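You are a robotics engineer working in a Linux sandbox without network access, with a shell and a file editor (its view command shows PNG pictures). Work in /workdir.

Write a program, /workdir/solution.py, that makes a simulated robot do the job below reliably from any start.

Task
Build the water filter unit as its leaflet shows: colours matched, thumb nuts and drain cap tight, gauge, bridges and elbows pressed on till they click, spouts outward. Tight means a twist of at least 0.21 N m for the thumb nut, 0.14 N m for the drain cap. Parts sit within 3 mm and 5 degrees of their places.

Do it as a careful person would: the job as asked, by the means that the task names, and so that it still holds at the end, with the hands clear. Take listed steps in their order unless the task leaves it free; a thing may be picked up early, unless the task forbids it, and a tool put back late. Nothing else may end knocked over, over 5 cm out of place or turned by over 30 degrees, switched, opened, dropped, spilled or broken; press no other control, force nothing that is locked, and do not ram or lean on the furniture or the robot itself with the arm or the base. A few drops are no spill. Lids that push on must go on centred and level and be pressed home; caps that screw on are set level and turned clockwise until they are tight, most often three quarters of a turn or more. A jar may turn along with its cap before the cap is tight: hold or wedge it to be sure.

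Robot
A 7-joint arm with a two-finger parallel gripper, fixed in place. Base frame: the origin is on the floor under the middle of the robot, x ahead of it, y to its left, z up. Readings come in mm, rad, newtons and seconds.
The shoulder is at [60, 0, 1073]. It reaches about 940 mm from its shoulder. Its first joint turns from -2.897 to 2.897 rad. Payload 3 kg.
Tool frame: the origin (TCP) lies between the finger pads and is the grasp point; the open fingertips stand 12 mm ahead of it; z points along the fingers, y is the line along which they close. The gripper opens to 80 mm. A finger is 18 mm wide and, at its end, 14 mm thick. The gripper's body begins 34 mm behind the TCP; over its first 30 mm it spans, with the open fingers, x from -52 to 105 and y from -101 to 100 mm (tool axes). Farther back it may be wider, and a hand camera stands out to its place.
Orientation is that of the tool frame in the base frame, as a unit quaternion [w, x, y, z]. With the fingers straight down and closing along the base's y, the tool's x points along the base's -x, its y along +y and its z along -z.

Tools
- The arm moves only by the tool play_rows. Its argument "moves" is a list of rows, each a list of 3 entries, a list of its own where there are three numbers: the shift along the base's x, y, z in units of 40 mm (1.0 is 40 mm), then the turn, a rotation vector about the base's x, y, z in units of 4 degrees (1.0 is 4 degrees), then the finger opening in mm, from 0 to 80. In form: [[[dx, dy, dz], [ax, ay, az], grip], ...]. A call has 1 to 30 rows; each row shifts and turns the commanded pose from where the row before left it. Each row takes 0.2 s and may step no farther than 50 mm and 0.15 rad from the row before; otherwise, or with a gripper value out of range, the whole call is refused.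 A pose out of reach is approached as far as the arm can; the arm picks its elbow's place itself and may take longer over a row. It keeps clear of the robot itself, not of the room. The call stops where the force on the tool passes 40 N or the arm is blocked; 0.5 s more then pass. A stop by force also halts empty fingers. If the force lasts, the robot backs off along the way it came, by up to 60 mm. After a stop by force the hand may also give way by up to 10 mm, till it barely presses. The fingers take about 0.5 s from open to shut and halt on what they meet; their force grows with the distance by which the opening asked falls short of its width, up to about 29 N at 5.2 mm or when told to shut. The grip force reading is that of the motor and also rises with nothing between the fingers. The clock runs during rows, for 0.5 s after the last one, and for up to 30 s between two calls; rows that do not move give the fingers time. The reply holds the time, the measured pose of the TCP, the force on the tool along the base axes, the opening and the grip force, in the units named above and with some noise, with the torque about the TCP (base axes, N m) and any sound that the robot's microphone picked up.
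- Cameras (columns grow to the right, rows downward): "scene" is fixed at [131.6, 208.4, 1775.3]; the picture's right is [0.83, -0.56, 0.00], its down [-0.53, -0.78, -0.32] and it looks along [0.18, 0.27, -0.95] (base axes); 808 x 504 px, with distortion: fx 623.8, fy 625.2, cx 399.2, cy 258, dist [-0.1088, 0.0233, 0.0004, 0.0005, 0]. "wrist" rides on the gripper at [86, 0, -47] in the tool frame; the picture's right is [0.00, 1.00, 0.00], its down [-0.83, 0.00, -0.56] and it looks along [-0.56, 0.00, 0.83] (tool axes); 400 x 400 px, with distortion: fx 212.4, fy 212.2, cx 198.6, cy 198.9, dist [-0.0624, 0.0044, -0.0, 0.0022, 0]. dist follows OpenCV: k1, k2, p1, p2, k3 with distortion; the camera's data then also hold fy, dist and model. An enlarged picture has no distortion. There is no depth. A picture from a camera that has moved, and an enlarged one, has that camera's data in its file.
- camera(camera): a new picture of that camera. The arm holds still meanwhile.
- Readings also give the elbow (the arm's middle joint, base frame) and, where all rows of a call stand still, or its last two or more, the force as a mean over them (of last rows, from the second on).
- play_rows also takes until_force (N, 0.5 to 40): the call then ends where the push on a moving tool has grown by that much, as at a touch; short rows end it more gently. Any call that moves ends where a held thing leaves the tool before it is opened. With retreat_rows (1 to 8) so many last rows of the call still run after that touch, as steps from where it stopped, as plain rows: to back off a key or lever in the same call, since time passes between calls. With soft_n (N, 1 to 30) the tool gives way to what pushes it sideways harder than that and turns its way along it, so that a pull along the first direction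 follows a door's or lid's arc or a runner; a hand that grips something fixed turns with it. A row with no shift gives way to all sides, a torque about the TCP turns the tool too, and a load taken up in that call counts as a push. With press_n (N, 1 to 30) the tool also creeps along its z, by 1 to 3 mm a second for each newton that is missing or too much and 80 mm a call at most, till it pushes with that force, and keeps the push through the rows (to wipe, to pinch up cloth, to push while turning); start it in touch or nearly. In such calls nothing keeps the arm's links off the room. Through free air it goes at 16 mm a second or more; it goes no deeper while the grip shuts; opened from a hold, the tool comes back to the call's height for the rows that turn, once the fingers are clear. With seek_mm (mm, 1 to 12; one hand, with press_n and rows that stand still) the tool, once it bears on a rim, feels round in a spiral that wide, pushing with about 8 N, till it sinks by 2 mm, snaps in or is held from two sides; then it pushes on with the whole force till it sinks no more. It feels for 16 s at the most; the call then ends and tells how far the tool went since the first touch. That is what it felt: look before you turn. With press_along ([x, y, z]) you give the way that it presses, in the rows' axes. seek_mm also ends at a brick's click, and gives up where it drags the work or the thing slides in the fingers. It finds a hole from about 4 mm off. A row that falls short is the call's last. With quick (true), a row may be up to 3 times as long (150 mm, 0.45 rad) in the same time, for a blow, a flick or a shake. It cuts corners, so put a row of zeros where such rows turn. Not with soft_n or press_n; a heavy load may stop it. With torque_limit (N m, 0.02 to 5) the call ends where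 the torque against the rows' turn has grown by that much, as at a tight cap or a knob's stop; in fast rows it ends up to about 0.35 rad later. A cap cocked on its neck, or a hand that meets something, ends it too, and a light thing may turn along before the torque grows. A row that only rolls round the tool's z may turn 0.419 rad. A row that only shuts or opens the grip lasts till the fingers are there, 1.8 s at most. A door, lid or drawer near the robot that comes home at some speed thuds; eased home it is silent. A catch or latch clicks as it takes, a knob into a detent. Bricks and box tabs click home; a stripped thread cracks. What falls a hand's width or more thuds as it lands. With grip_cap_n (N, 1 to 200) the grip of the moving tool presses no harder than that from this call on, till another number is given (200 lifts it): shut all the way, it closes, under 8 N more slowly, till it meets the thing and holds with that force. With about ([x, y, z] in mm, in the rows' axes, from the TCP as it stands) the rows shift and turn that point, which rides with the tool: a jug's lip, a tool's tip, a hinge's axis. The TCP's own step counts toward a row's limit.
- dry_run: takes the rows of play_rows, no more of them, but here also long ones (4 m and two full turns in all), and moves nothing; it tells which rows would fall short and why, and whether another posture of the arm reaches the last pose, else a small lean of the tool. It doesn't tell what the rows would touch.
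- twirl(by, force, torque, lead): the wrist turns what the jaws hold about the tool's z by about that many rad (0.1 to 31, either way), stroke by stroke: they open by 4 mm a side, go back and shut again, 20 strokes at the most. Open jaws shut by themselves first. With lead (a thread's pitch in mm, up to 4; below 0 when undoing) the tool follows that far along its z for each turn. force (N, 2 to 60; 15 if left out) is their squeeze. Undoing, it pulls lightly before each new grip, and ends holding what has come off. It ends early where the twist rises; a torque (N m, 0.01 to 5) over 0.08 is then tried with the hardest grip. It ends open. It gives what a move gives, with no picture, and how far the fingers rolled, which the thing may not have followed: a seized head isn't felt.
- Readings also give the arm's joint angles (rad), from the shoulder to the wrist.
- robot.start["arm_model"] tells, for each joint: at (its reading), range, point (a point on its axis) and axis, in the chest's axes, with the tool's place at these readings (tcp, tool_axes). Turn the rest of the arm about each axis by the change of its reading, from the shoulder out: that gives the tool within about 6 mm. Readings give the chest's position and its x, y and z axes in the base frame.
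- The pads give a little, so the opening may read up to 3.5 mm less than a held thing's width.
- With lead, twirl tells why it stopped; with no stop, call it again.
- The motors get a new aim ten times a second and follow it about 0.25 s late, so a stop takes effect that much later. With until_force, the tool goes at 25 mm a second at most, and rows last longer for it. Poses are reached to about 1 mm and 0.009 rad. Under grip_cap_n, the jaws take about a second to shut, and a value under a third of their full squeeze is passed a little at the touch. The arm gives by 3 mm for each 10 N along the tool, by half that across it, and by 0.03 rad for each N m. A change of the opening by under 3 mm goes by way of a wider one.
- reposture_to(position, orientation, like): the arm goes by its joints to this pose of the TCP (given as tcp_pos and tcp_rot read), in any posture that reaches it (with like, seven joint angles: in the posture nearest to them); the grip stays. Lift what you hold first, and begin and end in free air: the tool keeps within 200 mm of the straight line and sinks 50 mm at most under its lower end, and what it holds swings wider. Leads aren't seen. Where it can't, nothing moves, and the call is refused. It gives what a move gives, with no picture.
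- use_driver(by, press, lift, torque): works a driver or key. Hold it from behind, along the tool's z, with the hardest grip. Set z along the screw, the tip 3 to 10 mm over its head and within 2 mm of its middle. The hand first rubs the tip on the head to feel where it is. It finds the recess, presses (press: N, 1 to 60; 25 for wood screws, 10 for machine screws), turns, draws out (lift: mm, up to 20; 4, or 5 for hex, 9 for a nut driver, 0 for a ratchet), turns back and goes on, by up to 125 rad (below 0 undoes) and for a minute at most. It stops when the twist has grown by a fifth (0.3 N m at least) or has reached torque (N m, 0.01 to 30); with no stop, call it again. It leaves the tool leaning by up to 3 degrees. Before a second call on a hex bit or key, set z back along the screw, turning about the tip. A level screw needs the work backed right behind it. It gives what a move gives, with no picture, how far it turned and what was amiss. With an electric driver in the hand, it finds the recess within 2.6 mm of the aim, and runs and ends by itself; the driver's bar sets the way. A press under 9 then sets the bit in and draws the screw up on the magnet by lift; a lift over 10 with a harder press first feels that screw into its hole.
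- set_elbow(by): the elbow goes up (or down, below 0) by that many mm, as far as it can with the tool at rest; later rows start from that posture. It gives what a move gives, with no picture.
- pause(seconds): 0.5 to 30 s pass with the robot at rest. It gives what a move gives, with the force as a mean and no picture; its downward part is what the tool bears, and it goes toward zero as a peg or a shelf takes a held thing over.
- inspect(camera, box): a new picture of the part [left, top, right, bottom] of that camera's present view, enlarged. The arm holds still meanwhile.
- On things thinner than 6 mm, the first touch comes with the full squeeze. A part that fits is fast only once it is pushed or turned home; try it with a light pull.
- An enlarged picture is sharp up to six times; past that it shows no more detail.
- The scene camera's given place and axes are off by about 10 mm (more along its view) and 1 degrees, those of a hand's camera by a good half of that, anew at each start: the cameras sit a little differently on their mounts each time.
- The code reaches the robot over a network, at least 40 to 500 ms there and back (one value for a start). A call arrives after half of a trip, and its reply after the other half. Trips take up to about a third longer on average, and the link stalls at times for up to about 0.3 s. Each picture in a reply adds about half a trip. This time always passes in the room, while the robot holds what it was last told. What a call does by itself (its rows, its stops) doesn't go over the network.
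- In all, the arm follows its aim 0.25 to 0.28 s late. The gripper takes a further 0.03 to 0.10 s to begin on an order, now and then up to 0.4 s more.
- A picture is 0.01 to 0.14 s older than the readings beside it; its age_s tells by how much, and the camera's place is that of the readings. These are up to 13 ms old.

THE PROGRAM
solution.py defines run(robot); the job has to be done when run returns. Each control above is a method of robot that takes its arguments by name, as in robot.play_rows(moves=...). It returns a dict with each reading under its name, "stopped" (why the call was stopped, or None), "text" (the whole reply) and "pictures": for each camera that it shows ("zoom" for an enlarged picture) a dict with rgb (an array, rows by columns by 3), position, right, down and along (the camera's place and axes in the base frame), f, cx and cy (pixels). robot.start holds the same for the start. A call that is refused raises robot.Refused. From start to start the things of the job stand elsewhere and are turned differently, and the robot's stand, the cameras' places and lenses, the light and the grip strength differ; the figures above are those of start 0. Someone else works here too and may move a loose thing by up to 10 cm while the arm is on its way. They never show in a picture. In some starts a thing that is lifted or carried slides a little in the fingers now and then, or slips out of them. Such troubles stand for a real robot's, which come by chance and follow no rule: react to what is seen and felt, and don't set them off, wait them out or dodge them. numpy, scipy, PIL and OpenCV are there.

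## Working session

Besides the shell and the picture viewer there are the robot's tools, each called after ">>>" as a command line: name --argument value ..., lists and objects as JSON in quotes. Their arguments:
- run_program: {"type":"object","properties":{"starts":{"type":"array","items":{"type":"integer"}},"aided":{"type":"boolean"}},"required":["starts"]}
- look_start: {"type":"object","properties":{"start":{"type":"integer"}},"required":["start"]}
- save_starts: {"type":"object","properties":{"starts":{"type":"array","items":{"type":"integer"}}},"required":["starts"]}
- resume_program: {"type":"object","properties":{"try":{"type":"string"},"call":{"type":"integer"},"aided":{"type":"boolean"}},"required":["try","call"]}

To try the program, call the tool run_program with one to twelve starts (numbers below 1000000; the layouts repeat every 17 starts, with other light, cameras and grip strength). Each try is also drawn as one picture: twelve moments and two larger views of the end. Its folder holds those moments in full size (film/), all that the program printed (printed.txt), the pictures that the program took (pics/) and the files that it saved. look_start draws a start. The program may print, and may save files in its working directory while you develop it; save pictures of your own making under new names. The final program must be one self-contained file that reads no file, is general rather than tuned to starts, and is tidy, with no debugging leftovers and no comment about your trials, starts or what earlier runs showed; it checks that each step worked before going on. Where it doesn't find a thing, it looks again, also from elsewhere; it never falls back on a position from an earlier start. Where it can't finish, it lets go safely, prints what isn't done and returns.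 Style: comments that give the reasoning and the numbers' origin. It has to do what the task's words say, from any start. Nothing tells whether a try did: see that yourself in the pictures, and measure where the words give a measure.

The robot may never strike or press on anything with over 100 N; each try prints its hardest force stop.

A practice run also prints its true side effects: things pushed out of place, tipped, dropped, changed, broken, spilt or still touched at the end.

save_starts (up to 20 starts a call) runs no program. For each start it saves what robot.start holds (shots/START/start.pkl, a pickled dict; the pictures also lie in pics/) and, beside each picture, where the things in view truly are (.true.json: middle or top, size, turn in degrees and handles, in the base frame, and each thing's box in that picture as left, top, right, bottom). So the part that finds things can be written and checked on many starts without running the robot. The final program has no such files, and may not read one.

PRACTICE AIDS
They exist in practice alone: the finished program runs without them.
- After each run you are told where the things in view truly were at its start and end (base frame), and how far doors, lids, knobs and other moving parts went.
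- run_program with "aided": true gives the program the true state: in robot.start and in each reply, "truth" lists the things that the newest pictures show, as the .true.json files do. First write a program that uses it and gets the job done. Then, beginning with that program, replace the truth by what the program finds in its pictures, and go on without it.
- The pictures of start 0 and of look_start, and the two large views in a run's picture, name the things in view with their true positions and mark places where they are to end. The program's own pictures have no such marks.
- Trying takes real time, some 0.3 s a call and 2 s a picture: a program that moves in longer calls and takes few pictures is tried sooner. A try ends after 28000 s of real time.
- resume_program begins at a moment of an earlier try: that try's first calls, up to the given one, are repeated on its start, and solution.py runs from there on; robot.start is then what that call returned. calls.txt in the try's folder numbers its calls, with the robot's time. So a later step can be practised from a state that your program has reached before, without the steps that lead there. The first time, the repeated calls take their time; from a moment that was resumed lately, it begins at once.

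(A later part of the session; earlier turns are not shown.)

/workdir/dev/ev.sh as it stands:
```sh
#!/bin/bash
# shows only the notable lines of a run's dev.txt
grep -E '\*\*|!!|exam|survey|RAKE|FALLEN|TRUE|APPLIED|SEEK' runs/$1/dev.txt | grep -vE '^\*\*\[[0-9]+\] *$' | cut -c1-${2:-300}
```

>>> run_program --starts '[22,24,26,11,10,15,17,18,20]' --aided true

```text
start 22: the program ran to its end; ended at 1566 s after 862 calls; force stops 0; side effects: dr tip3 tipped; dr tip2 was pushed out of place; dr tip3 was pushed out of place; picture: runs/031_start22/film.png
truly, at the start (base frame, mm): filter base middle [268.0, 627.0, 841.0], turned 4.0 degrees; sediment cartridge middle [521.0, 747.0, 814.0], turned 6.0 degrees; carbon cartridge middle [38.0, 647.0, 814.0], turned 4.0 degrees; membrane cartridge middle [530.0, 685.0, 814.0], turned 0.0 degrees; mineral cartridge middle [11.0, 796.0, 814.0], turned -10.0 degrees; seal ring middle [59.0, 709.0, 744.0], turned -41.0 degrees; seal ring middle [-62.0, 583.0, 744.0], turned 138.0 degrees; seal ring middle [248.0, 443.0, 744.0], turned 59.0 degrees; seal ring middle [14.0, 553.0, 744.0], turned -149.0 degrees; filter head middle [246.0, 518.0, 757.0], turned 0.0 degrees; pressure gauge middle [485.0, 514.0, 754.0], turned 16.0 degrees; drain cap middle [537.0, 458.0, 749.0], turned 171.0 degrees; thumb nut middle [320.0, 763.0, 748.0], turned 174.0 degrees; thumb nut middle [421.0, 739.0, 748.0], turned -2.0 degrees; bridge pipe middle [68.0, 449.0, 755.0], turned 89.0 degrees; bridge pipe middle [243.0, 765.0, 755.0], turned 178.0 degrees
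truly, at the end (base frame, mm): filter base middle [268.0, 627.0, 841.0], turned 4.0 degrees; sediment cartridge middle [182.0, 645.0, 840.0], turned -41.0 degrees; carbon cartridge middle [238.0, 649.0, 840.0], turned -102.0 degrees; membrane cartridge middle [294.0, 653.0, 840.0], turned -95.0 degrees; mineral cartridge middle [-72.0, 836.0, 762.0], turned 61.0 degrees; seal ring middle [59.0, 709.0, 744.0], turned -41.0 degrees; seal ring middle [-62.0, 583.0, 744.0], turned 138.0 degrees; seal ring middle [248.0, 443.0, 744.0], turned 59.0 degrees; seal ring middle [14.0, 553.0, 744.0], turned -149.0 degrees; filter head middle [246.0, 518.0, 757.0], turned 0.0 degrees; pressure gauge middle [212.0, 590.0, 780.0], turned 40.0 degrees; drain cap middle [328.0, 598.0, 775.0], turned -85.0 degrees; thumb nut middle [477.0, 446.0, 748.0], turned -32.0 degrees; thumb nut middle [400.0, 456.0, 748.0], turned -163.0 degrees; bridge pipe middle [68.0, 449.0, 755.0], turned 89.0 degrees; bridge pipe middle [175.0, 440.0, 755.0], turned -176.0 degrees
[150] Setback: stopped on the way up
[221] Setback: stopped on the way up
[322] Setback: stopped on the way
[763] Setback: no way to go on
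[794] Setback: no way to go on
[827] Setback: no way to go on
[860] Setback: no way to go on
[862] Not done: green cartridge, seal ring, seal ring, seal ring, seal ring, head, thumb nut, thumb nut, bridge, bridge, bridge, red elbow, blue elbow
[862] cpu 240 s, rss 452, calls 863, pictures 192

start 24: the program ran to its end; ended at 2628 s after 1475 calls; force stops 0; side effects: none; picture: runs/031_start24/film.png
truly, at the start (base frame, mm): filter base middle [374.0, 450.0, 841.0], turned -45.0 degrees; sediment cartridge middle [654.0, 338.0, 814.0], turned -34.0 degrees; carbon cartridge middle [435.0, 554.0, 814.0], turned 162.0 degrees; membrane cartridge middle [737.0, 419.0, 814.0], turned -110.0 degrees; mineral cartridge middle [309.0, 728.0, 814.0], turned 31.0 degrees; seal ring middle [270.0, 274.0, 744.0], turned 17.0 degrees; seal ring middle [131.0, 578.0, 744.0], turned 79.0 degrees; seal ring middle [364.0, 636.0, 744.0], turned 126.0 degrees; seal ring middle [196.0, 470.0, 744.0], turned -28.0 degrees; filter head middle [332.0, 297.0, 757.0], turned -46.0 degrees; pressure gauge middle [515.0, 246.0, 754.0], turned 18.0 degrees; drain cap middle [331.0, 211.0, 749.0], turned 69.0 degrees; thumb nut middle [525.0, 461.0, 748.0], turned 103.0 degrees; thumb nut middle [589.0, 415.0, 748.0], turned -25.0 degrees; bridge pipe middle [19.0, 565.0, 755.0], turned 53.0 degrees; bridge pipe middle [145.0, 433.0, 755.0], turned 161.0 degrees
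truly, at the end (base frame, mm): filter base middle [373.0, 449.0, 841.0], turned -45.0 degrees; sediment cartridge middle [329.0, 526.0, 840.0], turned -114.0 degrees; carbon cartridge middle [369.0, 486.0, 840.0], turned -102.0 degrees; membrane cartridge middle [409.0, 447.0, 840.0], turned -105.0 degrees; mineral cartridge middle [449.0, 407.0, 840.0], turned 82.0 degrees; filter head middle [388.0, 466.0, 921.0], turned -45.0 degrees; pressure gauge middle [308.0, 466.0, 780.0], turned -152.0 degrees; drain cap middle [391.0, 385.0, 775.0], turned 49.0 degrees; thumb nut middle [288.0, 566.0, 934.0], turned -33.0 degrees; thumb nut middle [490.0, 366.0, 934.0], turned 176.0 degrees; bridge pipe middle [348.0, 506.0, 942.0], turned 135.0 degrees; bridge pipe middle [428.0, 427.0, 942.0], turned 135.0 degrees; bridge pipe middle [388.0, 466.0, 942.0], turned 135.0 degrees; inlet elbow middle [315.0, 539.0, 942.0], turned -45.0 degrees; outlet elbow middle [462.0, 394.0, 942.0], turned -46.0 degrees; filter leaflet middle [582.0, 625.0, 873.0], turned -45.0 degrees
[262] Setback: stopped on the way
[1475] Done: the filter unit is built.
[1475] cpu 384 s, rss 454, calls 1476, pictures 255

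start 26: the program ran to its end; ended at 2255 s after 1254 calls; force stops 0; side effects: none; picture: runs/031_start26/film.png
truly, at the start (base frame, mm): filter base middle [605.0, 364.0, 841.0], turned -45.0 degrees; sediment cartridge middle [725.0, 434.0, 814.0], turned 170.0 degrees; carbon cartridge middle [390.0, 592.0, 814.0], turned -130.0 degrees; membrane cartridge middle [762.0, 181.0, 814.0], turned -62.0 degrees; mineral cartridge middle [485.0, 562.0, 814.0], turned 54.0 degrees; seal ring middle [378.0, 302.0, 744.0], turned 165.0 degrees; seal ring middle [404.0, 427.0, 744.0], turned 42.0 degrees; seal ring middle [498.0, 629.0, 744.0], turned 134.0 degrees; seal ring middle [290.0, 529.0, 744.0], turned 90.0 degrees; filter head middle [532.0, 282.0, 757.0], turned -49.0 degrees; pressure gauge middle [812.0, 261.0, 754.0], turned -37.0 degrees; drain cap middle [667.0, 143.0, 749.0], turned -44.0 degrees; thumb nut middle [861.0, 321.0, 748.0], turned 110.0 degrees; thumb nut middle [744.0, 360.0, 748.0], turned 45.0 degrees; bridge pipe middle [415.0, 512.0, 755.0], turned -164.0 degrees; bridge pipe middle [591.0, 88.0, 755.0], turned -111.0 degrees
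truly, at the end (base frame, mm): filter base middle [605.0, 365.0, 841.0], turned -45.0 degrees; sediment cartridge middle [562.0, 441.0, 840.0], turned 76.0 degrees; carbon cartridge middle [602.0, 401.0, 840.0], turned -44.0 degrees; membrane cartridge middle [642.0, 362.0, 840.0], turned 132.0 degrees; mineral cartridge middle [682.0, 323.0, 840.0], turned 4.0 degrees; filter head middle [621.0, 382.0, 921.0], turned -45.0 degrees; pressure gauge middle [540.0, 382.0, 780.0], turned 28.0 degrees; drain cap middle [622.0, 300.0, 775.0], turned -122.0 degrees; thumb nut middle [722.0, 282.0, 934.0], turned -15.0 degrees; thumb nut middle [521.0, 482.0, 934.0], turned -95.0 degrees; bridge pipe middle [661.0, 343.0, 942.0], turned 135.0 degrees; bridge pipe middle [621.0, 382.0, 942.0], turned -45.0 degrees; bridge pipe middle [582.0, 422.0, 942.0], turned 135.0 degrees; inlet elbow middle [548.0, 455.0, 942.0], turned -45.0 degrees; outlet elbow middle [695.0, 310.0, 942.0], turned -45.0 degrees; filter leaflet middle [798.0, 614.0, 873.0], turned -37.0 degrees
[213] Setback: no clear way there
[259] Setback: no clear way there
[1254] Done: the filter unit is built.
[1254] cpu 301 s, rss 478, calls 1255, pictures 202

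start 11: the program ran to its end; ended at 2762 s after 1565 calls; force stops 0; side effects: none; picture: runs/031_start11/film.png
truly, at the start (base frame, mm): filter base middle [318.0, 495.0, 841.0], turned -44.0 degrees; sediment cartridge middle [487.0, 483.0, 814.0], turned 150.0 degrees; carbon cartridge middle [239.0, 777.0, 814.0], turned -39.0 degrees; membrane cartridge middle [590.0, 419.0, 814.0], turned -53.0 degrees; mineral cartridge middle [70.0, 706.0, 814.0], turned -113.0 degrees; seal ring middle [62.0, 499.0, 744.0], turned 149.0 degrees; seal ring middle [159.0, 673.0, 744.0], turned -71.0 degrees; seal ring middle [138.0, 613.0, 744.0], turned 173.0 degrees; seal ring middle [270.0, 727.0, 744.0], turned -137.0 degrees; filter head middle [237.0, 414.0, 757.0], turned -43.0 degrees; pressure gauge middle [357.0, 240.0, 754.0], turned -22.0 degrees; drain cap middle [361.0, 679.0, 749.0], turned 74.0 degrees; thumb nut middle [529.0, 376.0, 748.0], turned -67.0 degrees; thumb nut middle [285.0, 274.0, 748.0], turned -88.0 degrees; bridge pipe middle [80.0, 573.0, 755.0], turned 13.0 degrees; bridge pipe middle [439.0, 549.0, 755.0], turned -76.0 degrees
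truly, at the end (base frame, mm): filter base middle [317.0, 495.0, 841.0], turned -44.0 degrees; sediment cartridge middle [273.0, 571.0, 840.0], turned 44.0 degrees; carbon cartridge middle [314.0, 533.0, 840.0], turned -127.0 degrees; membrane cartridge middle [354.0, 494.0, 840.0], turned -37.0 degrees; mineral cartridge middle [395.0, 455.0, 840.0], turned -52.0 degrees; filter head middle [333.0, 513.0, 921.0], turned -44.0 degrees; pressure gauge middle [253.0, 512.0, 780.0], turned 53.0 degrees; drain cap middle [337.0, 431.0, 775.0], turned -167.0 degrees; thumb nut middle [231.0, 611.0, 934.0], turned 20.0 degrees; thumb nut middle [437.0, 415.0, 934.0], turned -28.0 degrees; bridge pipe middle [293.0, 552.0, 942.0], turned -44.0 degrees; bridge pipe middle [333.0, 513.0, 942.0], turned -44.0 degrees; bridge pipe middle [374.0, 474.0, 942.0], turned -44.0 degrees; inlet elbow middle [258.0, 584.0, 942.0], turned -44.0 degrees; outlet elbow middle [408.0, 442.0, 942.0], turned -45.0 degrees; filter leaflet middle [531.0, 703.0, 873.0], turned -43.0 degrees
[128] Setback: something was in the way
[190] Setback: stopped on the way up
[332] Setback: the drain cap didn't find its seat
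[402] Setback: the drain cap didn't find its seat
[405] Setback: stopped on the way
[1315] Setback: stopped on the way
[1404] Setback: no clear way there
[1565] Done: the filter unit is built.
[1565] cpu 397 s, rss 467, calls 1566, pictures 293

start 10: the program ran to its end; ended at 1113 s after 451 calls; force stops 0; side effects: none; picture: runs/031_start10/film.png
truly, at the start (base frame, mm): filter base middle [589.0, 228.0, 841.0], turned -46.0 degrees; sediment cartridge middle [712.0, 284.0, 814.0], turned -43.0 degrees; carbon cartridge middle [296.0, 285.0, 814.0], turned -177.0 degrees; membrane cartridge middle [922.0, 248.0, 814.0], turned -89.0 degrees; mineral cartridge middle [483.0, 403.0, 814.0], turned 137.0 degrees; seal ring middle [481.0, 49.0, 744.0], turned 25.0 degrees; seal ring middle [413.0, 372.0, 744.0], turned -104.0 degrees; seal ring middle [312.0, 389.0, 744.0], turned 149.0 degrees; seal ring middle [232.0, 315.0, 744.0], turned 132.0 degrees; filter head middle [483.0, 182.0, 757.0], turned -45.0 degrees; pressure gauge middle [693.0, 7.0, 754.0], turned -37.0 degrees; drain cap middle [854.0, 215.0, 749.0], turned 143.0 degrees; thumb nut middle [624.0, 30.0, 748.0], turned 76.0 degrees; thumb nut middle [745.0, 80.0, 748.0], turned -17.0 degrees; bridge pipe middle [412.0, 489.0, 755.0], turned 31.0 degrees; bridge pipe middle [404.0, 114.0, 755.0], turned -144.0 degrees
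truly, at the end (base frame, mm): filter base middle [589.0, 228.0, 841.0], turned -46.0 degrees; sediment cartridge middle [550.0, 484.0, 814.0], turned -43.0 degrees; carbon cartridge middle [296.0, 285.0, 814.0], turned -177.0 degrees; membrane cartridge middle [922.0, 248.0, 814.0], turned -89.0 degrees; mineral cartridge middle [366.0, 179.0, 814.0], turned -38.0 degrees; seal ring middle [413.0, 372.0, 744.0], turned -104.0 degrees; seal ring middle [312.0, 389.0, 744.0], turned 149.0 degrees; seal ring middle [232.0, 315.0, 744.0], turned 132.0 degrees; filter head middle [483.0, 182.0, 757.0], turned -45.0 degrees; pressure gauge middle [693.0, 7.0, 754.0], turned -37.0 degrees; drain cap middle [854.0, 215.0, 749.0], turned 143.0 degrees; thumb nut middle [624.0, 30.0, 748.0], turned 76.0 degrees; thumb nut middle [359.0, 423.0, 748.0], turned 17.0 degrees; bridge pipe middle [423.0, 486.0, 755.0], turned -47.0 degrees; bridge pipe middle [404.0, 114.0, 755.0], turned -144.0 degrees; inlet elbow middle [455.0, 109.0, 755.0], turned -46.0 degrees
[325] Setback: no clear way there
[343] Setback: no clear way there
[360] Setback: no clear way there
[378] Setback: no clear way there
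[395] Setback: no clear way there
[413] Setback: no clear way there
[431] Setback: no clear way there
[449] Setback: no clear way there
[451] Not done: drain cap, gauge, orange cartridge, black cartridge, teal cartridge, green cartridge, seal ring, seal ring, seal ring, seal ring, head, thumb nut, thumb nut, bridge, bridge, bridge, red elbow, blue elbow
[451] cpu 668 s, rss 467, calls 452, pictures 133

start 15: the program ran to its end; ended at 2229 s after 1074 calls; force stops 0; side effects: none; picture: runs/031_start15/film.png
truly, at the start (base frame, mm): filter base middle [196.0, 635.0, 841.0], turned 3.0 degrees; sediment cartridge middle [116.0, 755.0, 814.0], turned 50.0 degrees; carbon cartridge middle [149.0, 447.0, 814.0], turned -115.0 degrees; membrane cartridge middle [351.0, 767.0, 814.0], turned -25.0 degrees; mineral cartridge middle [40.0, 746.0, 814.0], turned 165.0 degrees; seal ring middle [-72.0, 629.0, 744.0], turned 19.0 degrees; seal ring middle [263.0, 442.0, 744.0], turned -41.0 degrees; seal ring middle [83.0, 426.0, 744.0], turned -118.0 degrees; seal ring middle [17.0, 485.0, 744.0], turned -104.0 degrees; filter head middle [220.0, 520.0, 757.0], turned 0.0 degrees; pressure gauge middle [444.0, 508.0, 754.0], turned 153.0 degrees; drain cap middle [342.0, 454.0, 749.0], turned -60.0 degrees; thumb nut middle [411.0, 628.0, 748.0], turned -54.0 degrees; thumb nut middle [442.0, 690.0, 748.0], turned 53.0 degrees; bridge pipe middle [-105.0, 512.0, 755.0], turned 88.0 degrees; bridge pipe middle [-43.0, 516.0, 755.0], turned 104.0 degrees
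truly, at the end (base frame, mm): filter base middle [196.0, 635.0, 841.0], turned 3.0 degrees; sediment cartridge middle [110.0, 655.0, 840.0], turned -2.0 degrees; carbon cartridge middle [167.0, 658.0, 840.0], turned -111.0 degrees; membrane cartridge middle [222.0, 660.0, 840.0], turned 113.0 degrees; mineral cartridge middle [278.0, 664.0, 840.0], turned -92.0 degrees; filter head middle [194.0, 659.0, 921.0], turned 3.0 degrees; pressure gauge middle [139.0, 599.0, 780.0], turned -114.0 degrees; drain cap middle [255.0, 605.0, 775.0], turned -101.0 degrees; thumb nut middle [336.0, 666.0, 934.0], turned 169.0 degrees; thumb nut middle [53.0, 652.0, 934.0], turned -9.0 degrees; bridge pipe middle [139.0, 656.0, 942.0], turned -177.0 degrees; bridge pipe middle [194.0, 659.0, 942.0], turned -177.0 degrees; bridge pipe middle [250.0, 662.0, 942.0], turned -177.0 degrees; inlet elbow middle [91.0, 654.0, 942.0], turned 3.0 degrees; outlet elbow middle [298.0, 664.0, 942.0], turned 2.0 degrees; filter leaflet middle [262.0, 930.0, 873.0], turned 5.0 degrees
[1074] Done: the filter unit is built.
[1074] cpu 182 s, rss 453, calls 1075, pictures 172

start 17: the program ran to its end; ended at 2030 s after 1222 calls; force stops 0; side effects: none; picture: runs/031_start17/film.png
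truly, at the start (base frame, mm): filter base middle [412.0, 435.0, 841.0], turned -48.0 degrees; sediment cartridge middle [754.0, 416.0, 814.0], turned 11.0 degrees; carbon cartridge middle [222.0, 319.0, 814.0], turned 159.0 degrees; membrane cartridge middle [605.0, 299.0, 814.0], turned -23.0 degrees; mineral cartridge middle [146.0, 598.0, 814.0], turned 109.0 degrees; seal ring middle [351.0, 679.0, 744.0], turned -45.0 degrees; seal ring middle [272.0, 599.0, 744.0], turned 171.0 degrees; seal ring middle [392.0, 654.0, 744.0], turned 47.0 degrees; seal ring middle [54.0, 622.0, 744.0], turned -137.0 degrees; filter head middle [302.0, 382.0, 757.0], turned -46.0 degrees; pressure gauge middle [440.0, 163.0, 754.0], turned 30.0 degrees; drain cap middle [429.0, 90.0, 749.0], turned -68.0 degrees; thumb nut middle [565.0, 447.0, 748.0], turned 112.0 degrees; thumb nut middle [513.0, 199.0, 748.0], turned -30.0 degrees; bridge pipe middle [91.0, 452.0, 755.0], turned -54.0 degrees; bridge pipe middle [532.0, 514.0, 755.0], turned 162.0 degrees
truly, at the end (base frame, mm): filter base middle [412.0, 435.0, 841.0], turned -48.0 degrees; sediment cartridge middle [374.0, 515.0, 840.0], turned 88.0 degrees; carbon cartridge middle [411.0, 473.0, 840.0], turned 146.0 degrees; membrane cartridge middle [448.0, 431.0, 840.0], turned 166.0 degrees; mineral cartridge middle [486.0, 389.0, 840.0], turned 176.0 degrees; filter head middle [430.0, 452.0, 921.0], turned -48.0 degrees; pressure gauge middle [349.0, 456.0, 780.0], turned 88.0 degrees; drain cap middle [426.0, 370.0, 775.0], turned -27.0 degrees; thumb nut middle [524.0, 345.0, 934.0], turned -122.0 degrees; thumb nut middle [335.0, 557.0, 934.0], turned -137.0 degrees; bridge pipe middle [392.0, 494.0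, 942.0], turned -48.0 degrees; bridge pipe middle [430.0, 452.0, 942.0], turned -48.0 degrees; bridge pipe middle [467.0, 410.0, 942.0], turned -48.0 degrees; inlet elbow middle [361.0, 529.0, 942.0], turned -48.0 degrees; outlet elbow middle [499.0, 375.0, 942.0], turned -48.0 degrees; filter leaflet middle [612.0, 661.0, 873.0], turned -41.0 degrees
[114] Setback: the bridge isn't where it was
[472] Setback: stopped on the way up
[1222] Done: the filter unit is built.
[1222] cpu 233 s, rss 461, calls 1223, pictures 205

start 18: the program ran to its end; ended at 1565 s after 1045 calls; force stops 0; side effects: none; picture: runs/031_start18/film.png
truly, at the start (base frame, mm): filter base middle [487.0, 340.0, 841.0], turned -46.0 degrees; sediment cartridge middle [654.0, 361.0, 814.0], turned 166.0 degrees; carbon cartridge middle [419.0, 713.0, 814.0], turned -45.0 degrees; membrane cartridge middle [583.0, 425.0, 814.0], turned -174.0 degrees; mineral cartridge middle [307.0, 593.0, 814.0], turned 147.0 degrees; seal ring middle [195.0, 346.0, 744.0], turned 145.0 degrees; seal ring middle [447.0, 541.0, 744.0], turned 146.0 degrees; seal ring middle [365.0, 525.0, 744.0], turned -149.0 degrees; seal ring middle [304.0, 466.0, 744.0], turned -107.0 degrees; filter head middle [355.0, 316.0, 757.0], turned -44.0 degrees; pressure gauge middle [627.0, 175.0, 754.0], turned -151.0 degrees; drain cap middle [467.0, 98.0, 749.0], turned 155.0 degrees; thumb nut middle [723.0, 321.0, 748.0], turned -99.0 degrees; thumb nut middle [814.0, 337.0, 748.0], turned 77.0 degrees; bridge pipe middle [176.0, 418.0, 755.0], turned 151.0 degrees; bridge pipe middle [256.0, 301.0, 755.0], turned 56.0 degrees
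truly, at the end (base frame, mm): filter base middle [486.0, 340.0, 841.0], turned -46.0 degrees; sediment cartridge middle [446.0, 417.0, 840.0], turned -35.0 degrees; carbon cartridge middle [485.0, 377.0, 840.0], turned -137.0 degrees; membrane cartridge middle [523.0, 337.0, 840.0], turned 174.0 degrees; mineral cartridge middle [562.0, 296.0, 840.0], turned -73.0 degrees; seal ring middle [523.0, 336.0, 900.0], turned 64.0 degrees; seal ring middle [562.0, 296.0, 900.0], turned -141.0 degrees; seal ring middle [485.0, 377.0, 900.0], turned -161.0 degrees; seal ring middle [446.0, 417.0, 900.0], turned 107.0 degrees; filter head middle [323.0, 280.0, 761.0], turned -47.0 degrees; pressure gauge middle [422.0, 359.0, 780.0], turned -32.0 degrees; drain cap middle [503.0, 275.0, 775.0], turned -158.0 degrees; thumb nut middle [493.0, 159.0, 748.0], turned -100.0 degrees; thumb nut middle [224.0, 484.0, 748.0], turned -144.0 degrees; bridge pipe middle [176.0, 418.0, 755.0], turned 151.0 degrees; bridge pipe middle [255.0, 297.0, 755.0], turned 52.0 degrees
[536] Setback: stopped on the way
[689] Setback: stopped on the way up
[822] Setback: something was in the way
[951] Setback: no way to go on
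[997] Setback: no way to go on
[1043] Setback: no way to go on
[1045] Not done: head, thumb nut, thumb nut, bridge, bridge, bridge, red elbow, blue elbow
[1045] cpu 260 s, rss 454, calls 1046, pictures 219

start 20: the program ran to its end; ended at 1804 s after 1098 calls; force stops 0; side effects: none; picture: runs/031_start20/film.png
truly, at the start (base frame, mm): filter base middle [534.0, 435.0, 841.0], turned -45.0 degrees; sediment cartridge middle [659.0, 522.0, 814.0], turned 2.0 degrees; carbon cartridge middle [221.0, 541.0, 814.0], turned -139.0 degrees; membrane cartridge middle [709.0, 450.0, 814.0], turned -90.0 degrees; mineral cartridge middle [454.0, 684.0, 814.0], turned -164.0 degrees; seal ring middle [371.0, 676.0, 744.0], turned 131.0 degrees; seal ring middle [379.0, 612.0, 744.0], turned -179.0 degrees; seal ring middle [340.0, 481.0, 744.0], turned -99.0 degrees; seal ring middle [325.0, 585.0, 744.0], turned -96.0 degrees; filter head middle [509.0, 301.0, 757.0], turned -43.0 degrees; pressure gauge middle [773.0, 373.0, 754.0], turned 47.0 degrees; drain cap middle [716.0, 284.0, 749.0], turned -137.0 degrees; thumb nut middle [794.0, 315.0, 748.0], turned 33.0 degrees; thumb nut middle [536.0, 151.0, 748.0], turned 77.0 degrees; bridge pipe middle [297.0, 386.0, 755.0], turned -176.0 degrees; bridge pipe middle [439.0, 259.0, 755.0], turned -113.0 degrees
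truly, at the end (base frame, mm): filter base middle [533.0, 436.0, 841.0], turned -45.0 degrees; sediment cartridge middle [491.0, 512.0, 840.0], turned 162.0 degrees; carbon cartridge middle [530.0, 472.0, 840.0], turned -168.0 degrees; membrane cartridge middle [571.0, 434.0, 840.0], turned -10.0 degrees; mineral cartridge middle [610.0, 394.0, 840.0], turned 155.0 degrees; filter head middle [550.0, 453.0, 921.0], turned -44.0 degrees; pressure gauge middle [469.0, 453.0, 780.0], turned -28.0 degrees; drain cap middle [551.0, 372.0, 775.0], turned -118.0 degrees; thumb nut middle [651.0, 353.0, 934.0], turned -79.0 degrees; thumb nut middle [449.0, 553.0, 934.0], turned -27.0 degrees; bridge pipe middle [550.0, 453.0, 942.0], turned -44.0 degrees; bridge pipe middle [510.0, 492.0, 942.0], turned -44.0 degrees; bridge pipe middle [590.0, 414.0, 942.0], turned -45.0 degrees; inlet elbow middle [477.0, 525.0, 942.0], turned -44.0 degrees; outlet elbow middle [624.0, 381.0, 942.0], turned -44.0 degrees; filter leaflet middle [777.0, 628.0, 873.0], turned -42.0 degrees
[778] Setback: stopped on the way up
[1098] Done: the filter unit is built.
[1098] cpu 162 s, rss 443, calls 1099, pictures 168
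```

```bash
cd /workdir; dev/ev.sh 031_start22 330 | head -70
```

```text
#133 thumb nut(60,132)>(195,-195) c0.4 L10 s0.0 pin(1.3,1.3)0.81 !![150 play_r] stopped in row 7: the held thing left the tool; the commanded pose is now the measured one
**[150] Setback: stopped on the way up base(-0.3,0.1)0.92
  #178 exam thumb nut(57,131,8) t0 -> (57,132,8) t0 m1.30 sc0.96 new0.96 YES TRUE(-0.2,-0.2,0.8) t0
#178 survey 3 ['thumb nut'] -> []
#205 teal cartridge(266,41)>(-285,90) c0.4 L20 s0.0 pin(-0.6,-0.6)0.92 !![221 play_r] stopped in row 6: the held thing left the tool; the commanded pose is now the measured one
**[221] Setback: stopped on the way up base(-0.0,0.1)0.92
  #248 exam teal cartridge(267,41,74) t0 -> (267,40,74) t0 m1.22 sc0.83 new0.83 YES TRUE(-0.1,-0.2,-0.0) t0
#248 survey 3 ['teal cartridge'] -> []
#303 green cartridge(-246,188)>(-246,188) c0.0 L30 s0.0 RAKE thumb nut(160,100)>(98,142) c1.4 L15 slant15 pin(0.9,-1.4)0.66 !![322 repost] heard: thud stopped: the held thing left the tool; the commanded pose is now the measured one the held thing left the tool; the commanded pose is now the measured one
**[322] Setback: stopped on the way base(-0.0,0.1)0.92
  #349 exam green cartridge(-321,229,22) t90 -> (-325,231,22) t90 m1.18 sc0.85 new0.85 YES TRUE(-0.2,0.5,0.2) t90
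#349 survey 3 ['green cartridge'] -> []
#349 teal cartridge(-285,90)>(-285,90) c0.0 L10 s0.0 RAKE thumb nut(160,100)>(89,125) c1.5 L10 slant0 pin(0.2,-0.2)0.79 hold(0.1,0.0,-0.3)0.72 hold(-0.0,2.6,-0.1)0.76*APPLIED
  #407 exam thumb nut(93,134,8) t180 -> (92,132,8) t0 m1.29 sc0.95 new0.95 YES TRUE(0.6,-0.1,0.8) t0
#407 survey 3 ['thumb nut'] -> ['green cartridge']
  #442 exam green cartridge(-320,229,22) t90 -> (-324,231,22) t90 m1.20 sc0.85 new0.85 YES TRUE(-0.3,0.5,0.2) t90
#442 survey 8 ['green cartridge'] -> []
#763 survey 8 [] -> []
**[763] Setback: no way to go on base(-0.2,-0.2)0.92
#794 survey 8 [] -> []
**[794] Setback: no way to go on base(0.2,0.0)0.92
#827 survey 8 [] -> []
**[827] Setback: no way to go on base(-0.5,0.0)0.92
#860 survey 8 [] -> []
**[860] Setback: no way to go on
**[862] Not done: green cartridge, seal ring, seal ring, seal ring, seal ring, head, thumb nut, thumb nut, bridge, bridge, bridge, red elbow, blue elbow
```

View /workdir/runs/031_start22/film.png

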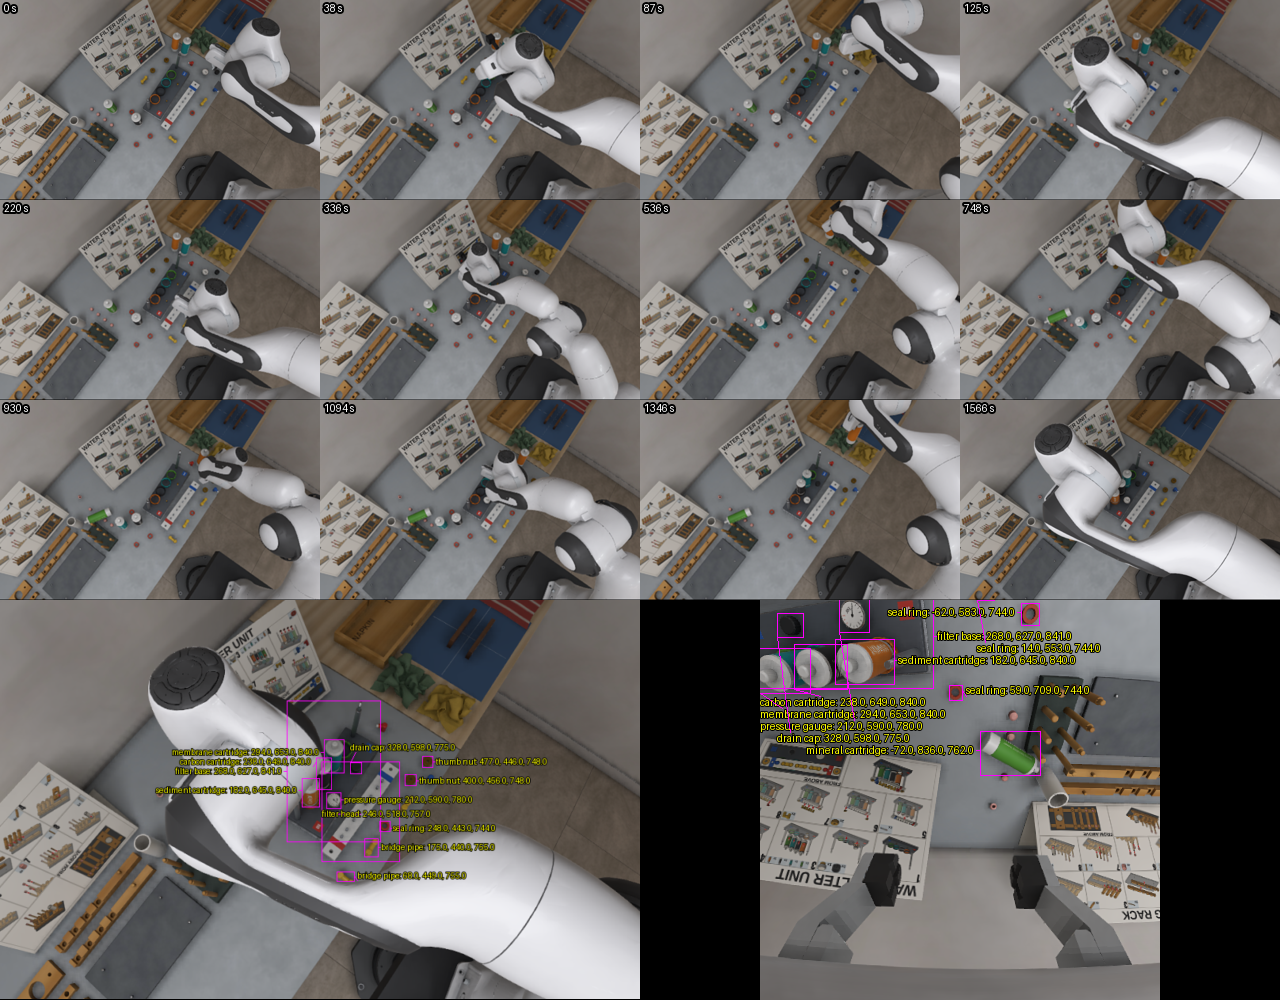

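```bash
cd /workdir && dev/ev.sh 031_start18 420 | head -50; echo; cut -c1-260 runs/031_start10/dev.txt | head -30
```

```text
#518 seal ring(-216,39) c0.2 L10 s0.0 pin(-0.4,1.2)0.85 !![535 play_r] heard: thud !![536 repost] stopped: the held thing left the tool; the commanded pose is now the measured one the held thing left the tool; the commanded pose is now the measured one
**[536] Setback: stopped on the way base(0.3,0.1)0.92
  #565 exam seal ring(-219,37,4) t0 -> (-219,37,4) t0 m1.36 sc0.99 new0.99 YES TRUE(-0.2,-0.1,0.4) t0
#565 survey 3 ['seal ring'] -> []
#598 seal ring(-205,-206) c0.2 L10 s0.0 pin(-0.7,0.3)0.93 hold(0.3,1.8,0.0)0.91 TRUE(0.3,0.1,-2.5) t0 aim(-0.5,0.0)0.77 end(0.6,1.6,2.6) ver(0.1,0.5,0.6)0.91
#673 head(-74,-113) c1.5 L0 s0.0 pin(1.5,-0.4)0.86 !![689 play_r] stopped in row 6: the held thing left the tool; the commanded pose is now the measured one
**[689] Setback: stopped on the way up base(-0.3,-0.0)0.92
  #717 exam bridge(-3,-200,15) t180 -> (1,-196,9) t90 m1.30 sc0.96 new0.96 YES TRUE(-90.1,93.2,6.9) t0
#717 survey 3 ['head'] -> ['head']
  #757 exam head(-70,-169,43) t0 -> (-69,-167,34) t24 m0.47 sc0.44 new0.44 no TRUE(4.6,4.2,-12.7) t90
#757 survey 8 ['head'] -> ['head']
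  #797 exam head(-68,-169,43) t0 -> (-70,-167,34) t24 m0.50 sc0.50 new0.50 no TRUE(4.6,3.9,-12.5) t90
#797 survey 8 ['head'] -> ['head']
#797 bridge FALLEN(1,-181)>(-41,-195) c2.1 L10 s-0.4 pin(0.1,0.4)0.88 hold-skip
**[822] Setback: something was in the way
#823 bridge FALLEN(0,-181)>(0,-181) c0.9 L10 s0.0 hold(0.1,-0.6,0.5)0.76 base(0.2,-0.1)0.92
  #863 exam bridge(1,-196,9) t90 -> (-3,-194,9) t90 m1.22 sc0.96 new0.96 YES TRUE(-88.3,88.8,6.9) t0
#863 survey 3 ['head', 'bridge'] -> ['head']
#863 bridge FALLEN(-5,-179)>(-300,71) c2.1 L10 s-0.4 pin(0.3,0.3)0.89 hold-skip
  #915 exam bridge(-306,71,15) t0 -> (-305,71,15) t0 m1.42 sc0.96 new0.96 YES TRUE(-150.9,-191.7,0.4) t0
#915 survey 3 ['head', 'bridge'] -> ['head']
  #951 exam head(-70,-168,43) t0 -> (-70,-166,34) t24 m0.49 sc0.49 new0.49 no TRUE(4.9,4.4,-12.8) t90
#951 survey 8 ['head'] -> ['head']
**[951] Setback: no way to go on base(-0.0,-0.0)0.92
  #997 exam head(-71,-165,43) t0 -> (-70,-166,34) t23 m0.50 sc0.49 new0.49 no TRUE(4.9,4.2,-12.7) t90
#997 survey 8 ['head'] -> ['head']
**[997] Setback: no way to go on base(-0.1,0.0)0.92
  #1043 exam head(-70,-166,43) t0 -> (-69,-166,34) t24 m0.48 sc0.44 new0.44 no TRUE(5.0,4.5,-13.1) t90
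#1043 survey 8 ['head'] -> ['head']
**[1043] Setback: no way to go on
**[1045] Not done: head, thumb nut, thumb nut, bridge, bridge, bridge, red elbow, blue elbow


  #140 exam black cartridge(-337,-305,48) t90 -> (-315,-314,22) t90 m0.11 sc0.10 new0.10 no TRUE(151.8,48.7,52.2) t0
  #151 exam black cartridge(307,76,74) t0 -> (296,73,74) t0 m0.18 sc0.06 new0.01 no TRUE(74.5,180.8,-0.1) t0
  #152 exam black cartridge(-320,418,22) t90 -> (-334,420,22) t90 m0.44 sc0.05 new0.05 no TRUE(-174.5,-357.9,52.2) t0
#152 survey 8 ['black cartridge'] -> ['black cartridge']
  #189 exam black cartridge(-244,-170,100) t0 -> (-245,-171,74) t0 m1.26 sc0.85 new0.11 YES TRUE(0.2,-0.7,-0.1) t0
#189 survey 8 ['black cartridge'] -> []
#189 thumb nut(215,8)>(-300,-30) c0.3 L0 s0.4 pin(0.5,0.2)0.88 hold(-0.2,-0.0,0.5)0.84
#219 green cartridge(-199,46)>(-120,-195) c0.5 L10 s0.0 pin(-0.8,-1.1)0.75 hold(0.2,0.0,0.0)0.77
#246 bridge(-311,55)>(-300,60) c0.9 L0 s0.0 pin(0.5,-1.0)0.92 hold(-0.7,0.4,-1.5)0.67
#272 orange cartridge(46,127)>(-210,150) c0.3 L0 s0.0 pin(-0.5,-0.4)0.90 hold(0.1,0.0,-0.1)0.87
#298 red elbow(101,99)>(0,-180) c1.6 L20 s0.0 pin(0.6,-2.8,-5.3)0.88 hold(-0.1,0.6,-0.0,-2.0)0.84
#325 teal cartridge(219,253)>(-120,150) c1.8 L30 s0.0
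**[325] Setback: no clear way there base(0.1,-0.2)0.92
#343 teal cartridge(219,253)>(-135,150) c2.3 L30 s0.0
**[343] Setback: no clear way there base(-0.2,-0.1)0.92
#360 teal cartridge(219,253)>(-75,150) c2.8 L30 s0.0
**[360] Setback: no clear way there base(-0.1,0.2)0.92
#378 teal cartridge(219,253)>(-105,150) c3.3 L30 s0.0
**[378] Setback: no clear way there base(0.1,0.0)0.92
#395 teal cartridge(219,253)>(-15,150) c3.8 L30 s0.0
**[395] Setback: no clear way there base(-0.1,-0.1)0.92
#413 teal cartridge(219,253)>(-75,150) c4.3 L30 s0.0
**[413] Setback: no clear way there base(-0.1,0.2)0.92
#431 teal cartridge(219,253)>(-105,150) c4.8 L30 s0.0
**[431] Setback: no clear way there base(0.2,-0.2)0.92
#449 teal cartridge(219,253)>(-90,150) c5.3 L30 s0.0
**[449] Setback: no clear way there
**[451] Not done: drain cap, gauge, orange cartridge, black cartridge, teal cartridge, green cartridge, seal ring, seal ring, seal ring, seal ring, head, thumb nut, thumb nut, bridge, bridge, bridge, red elbow, blue elbow
**[451] 
```

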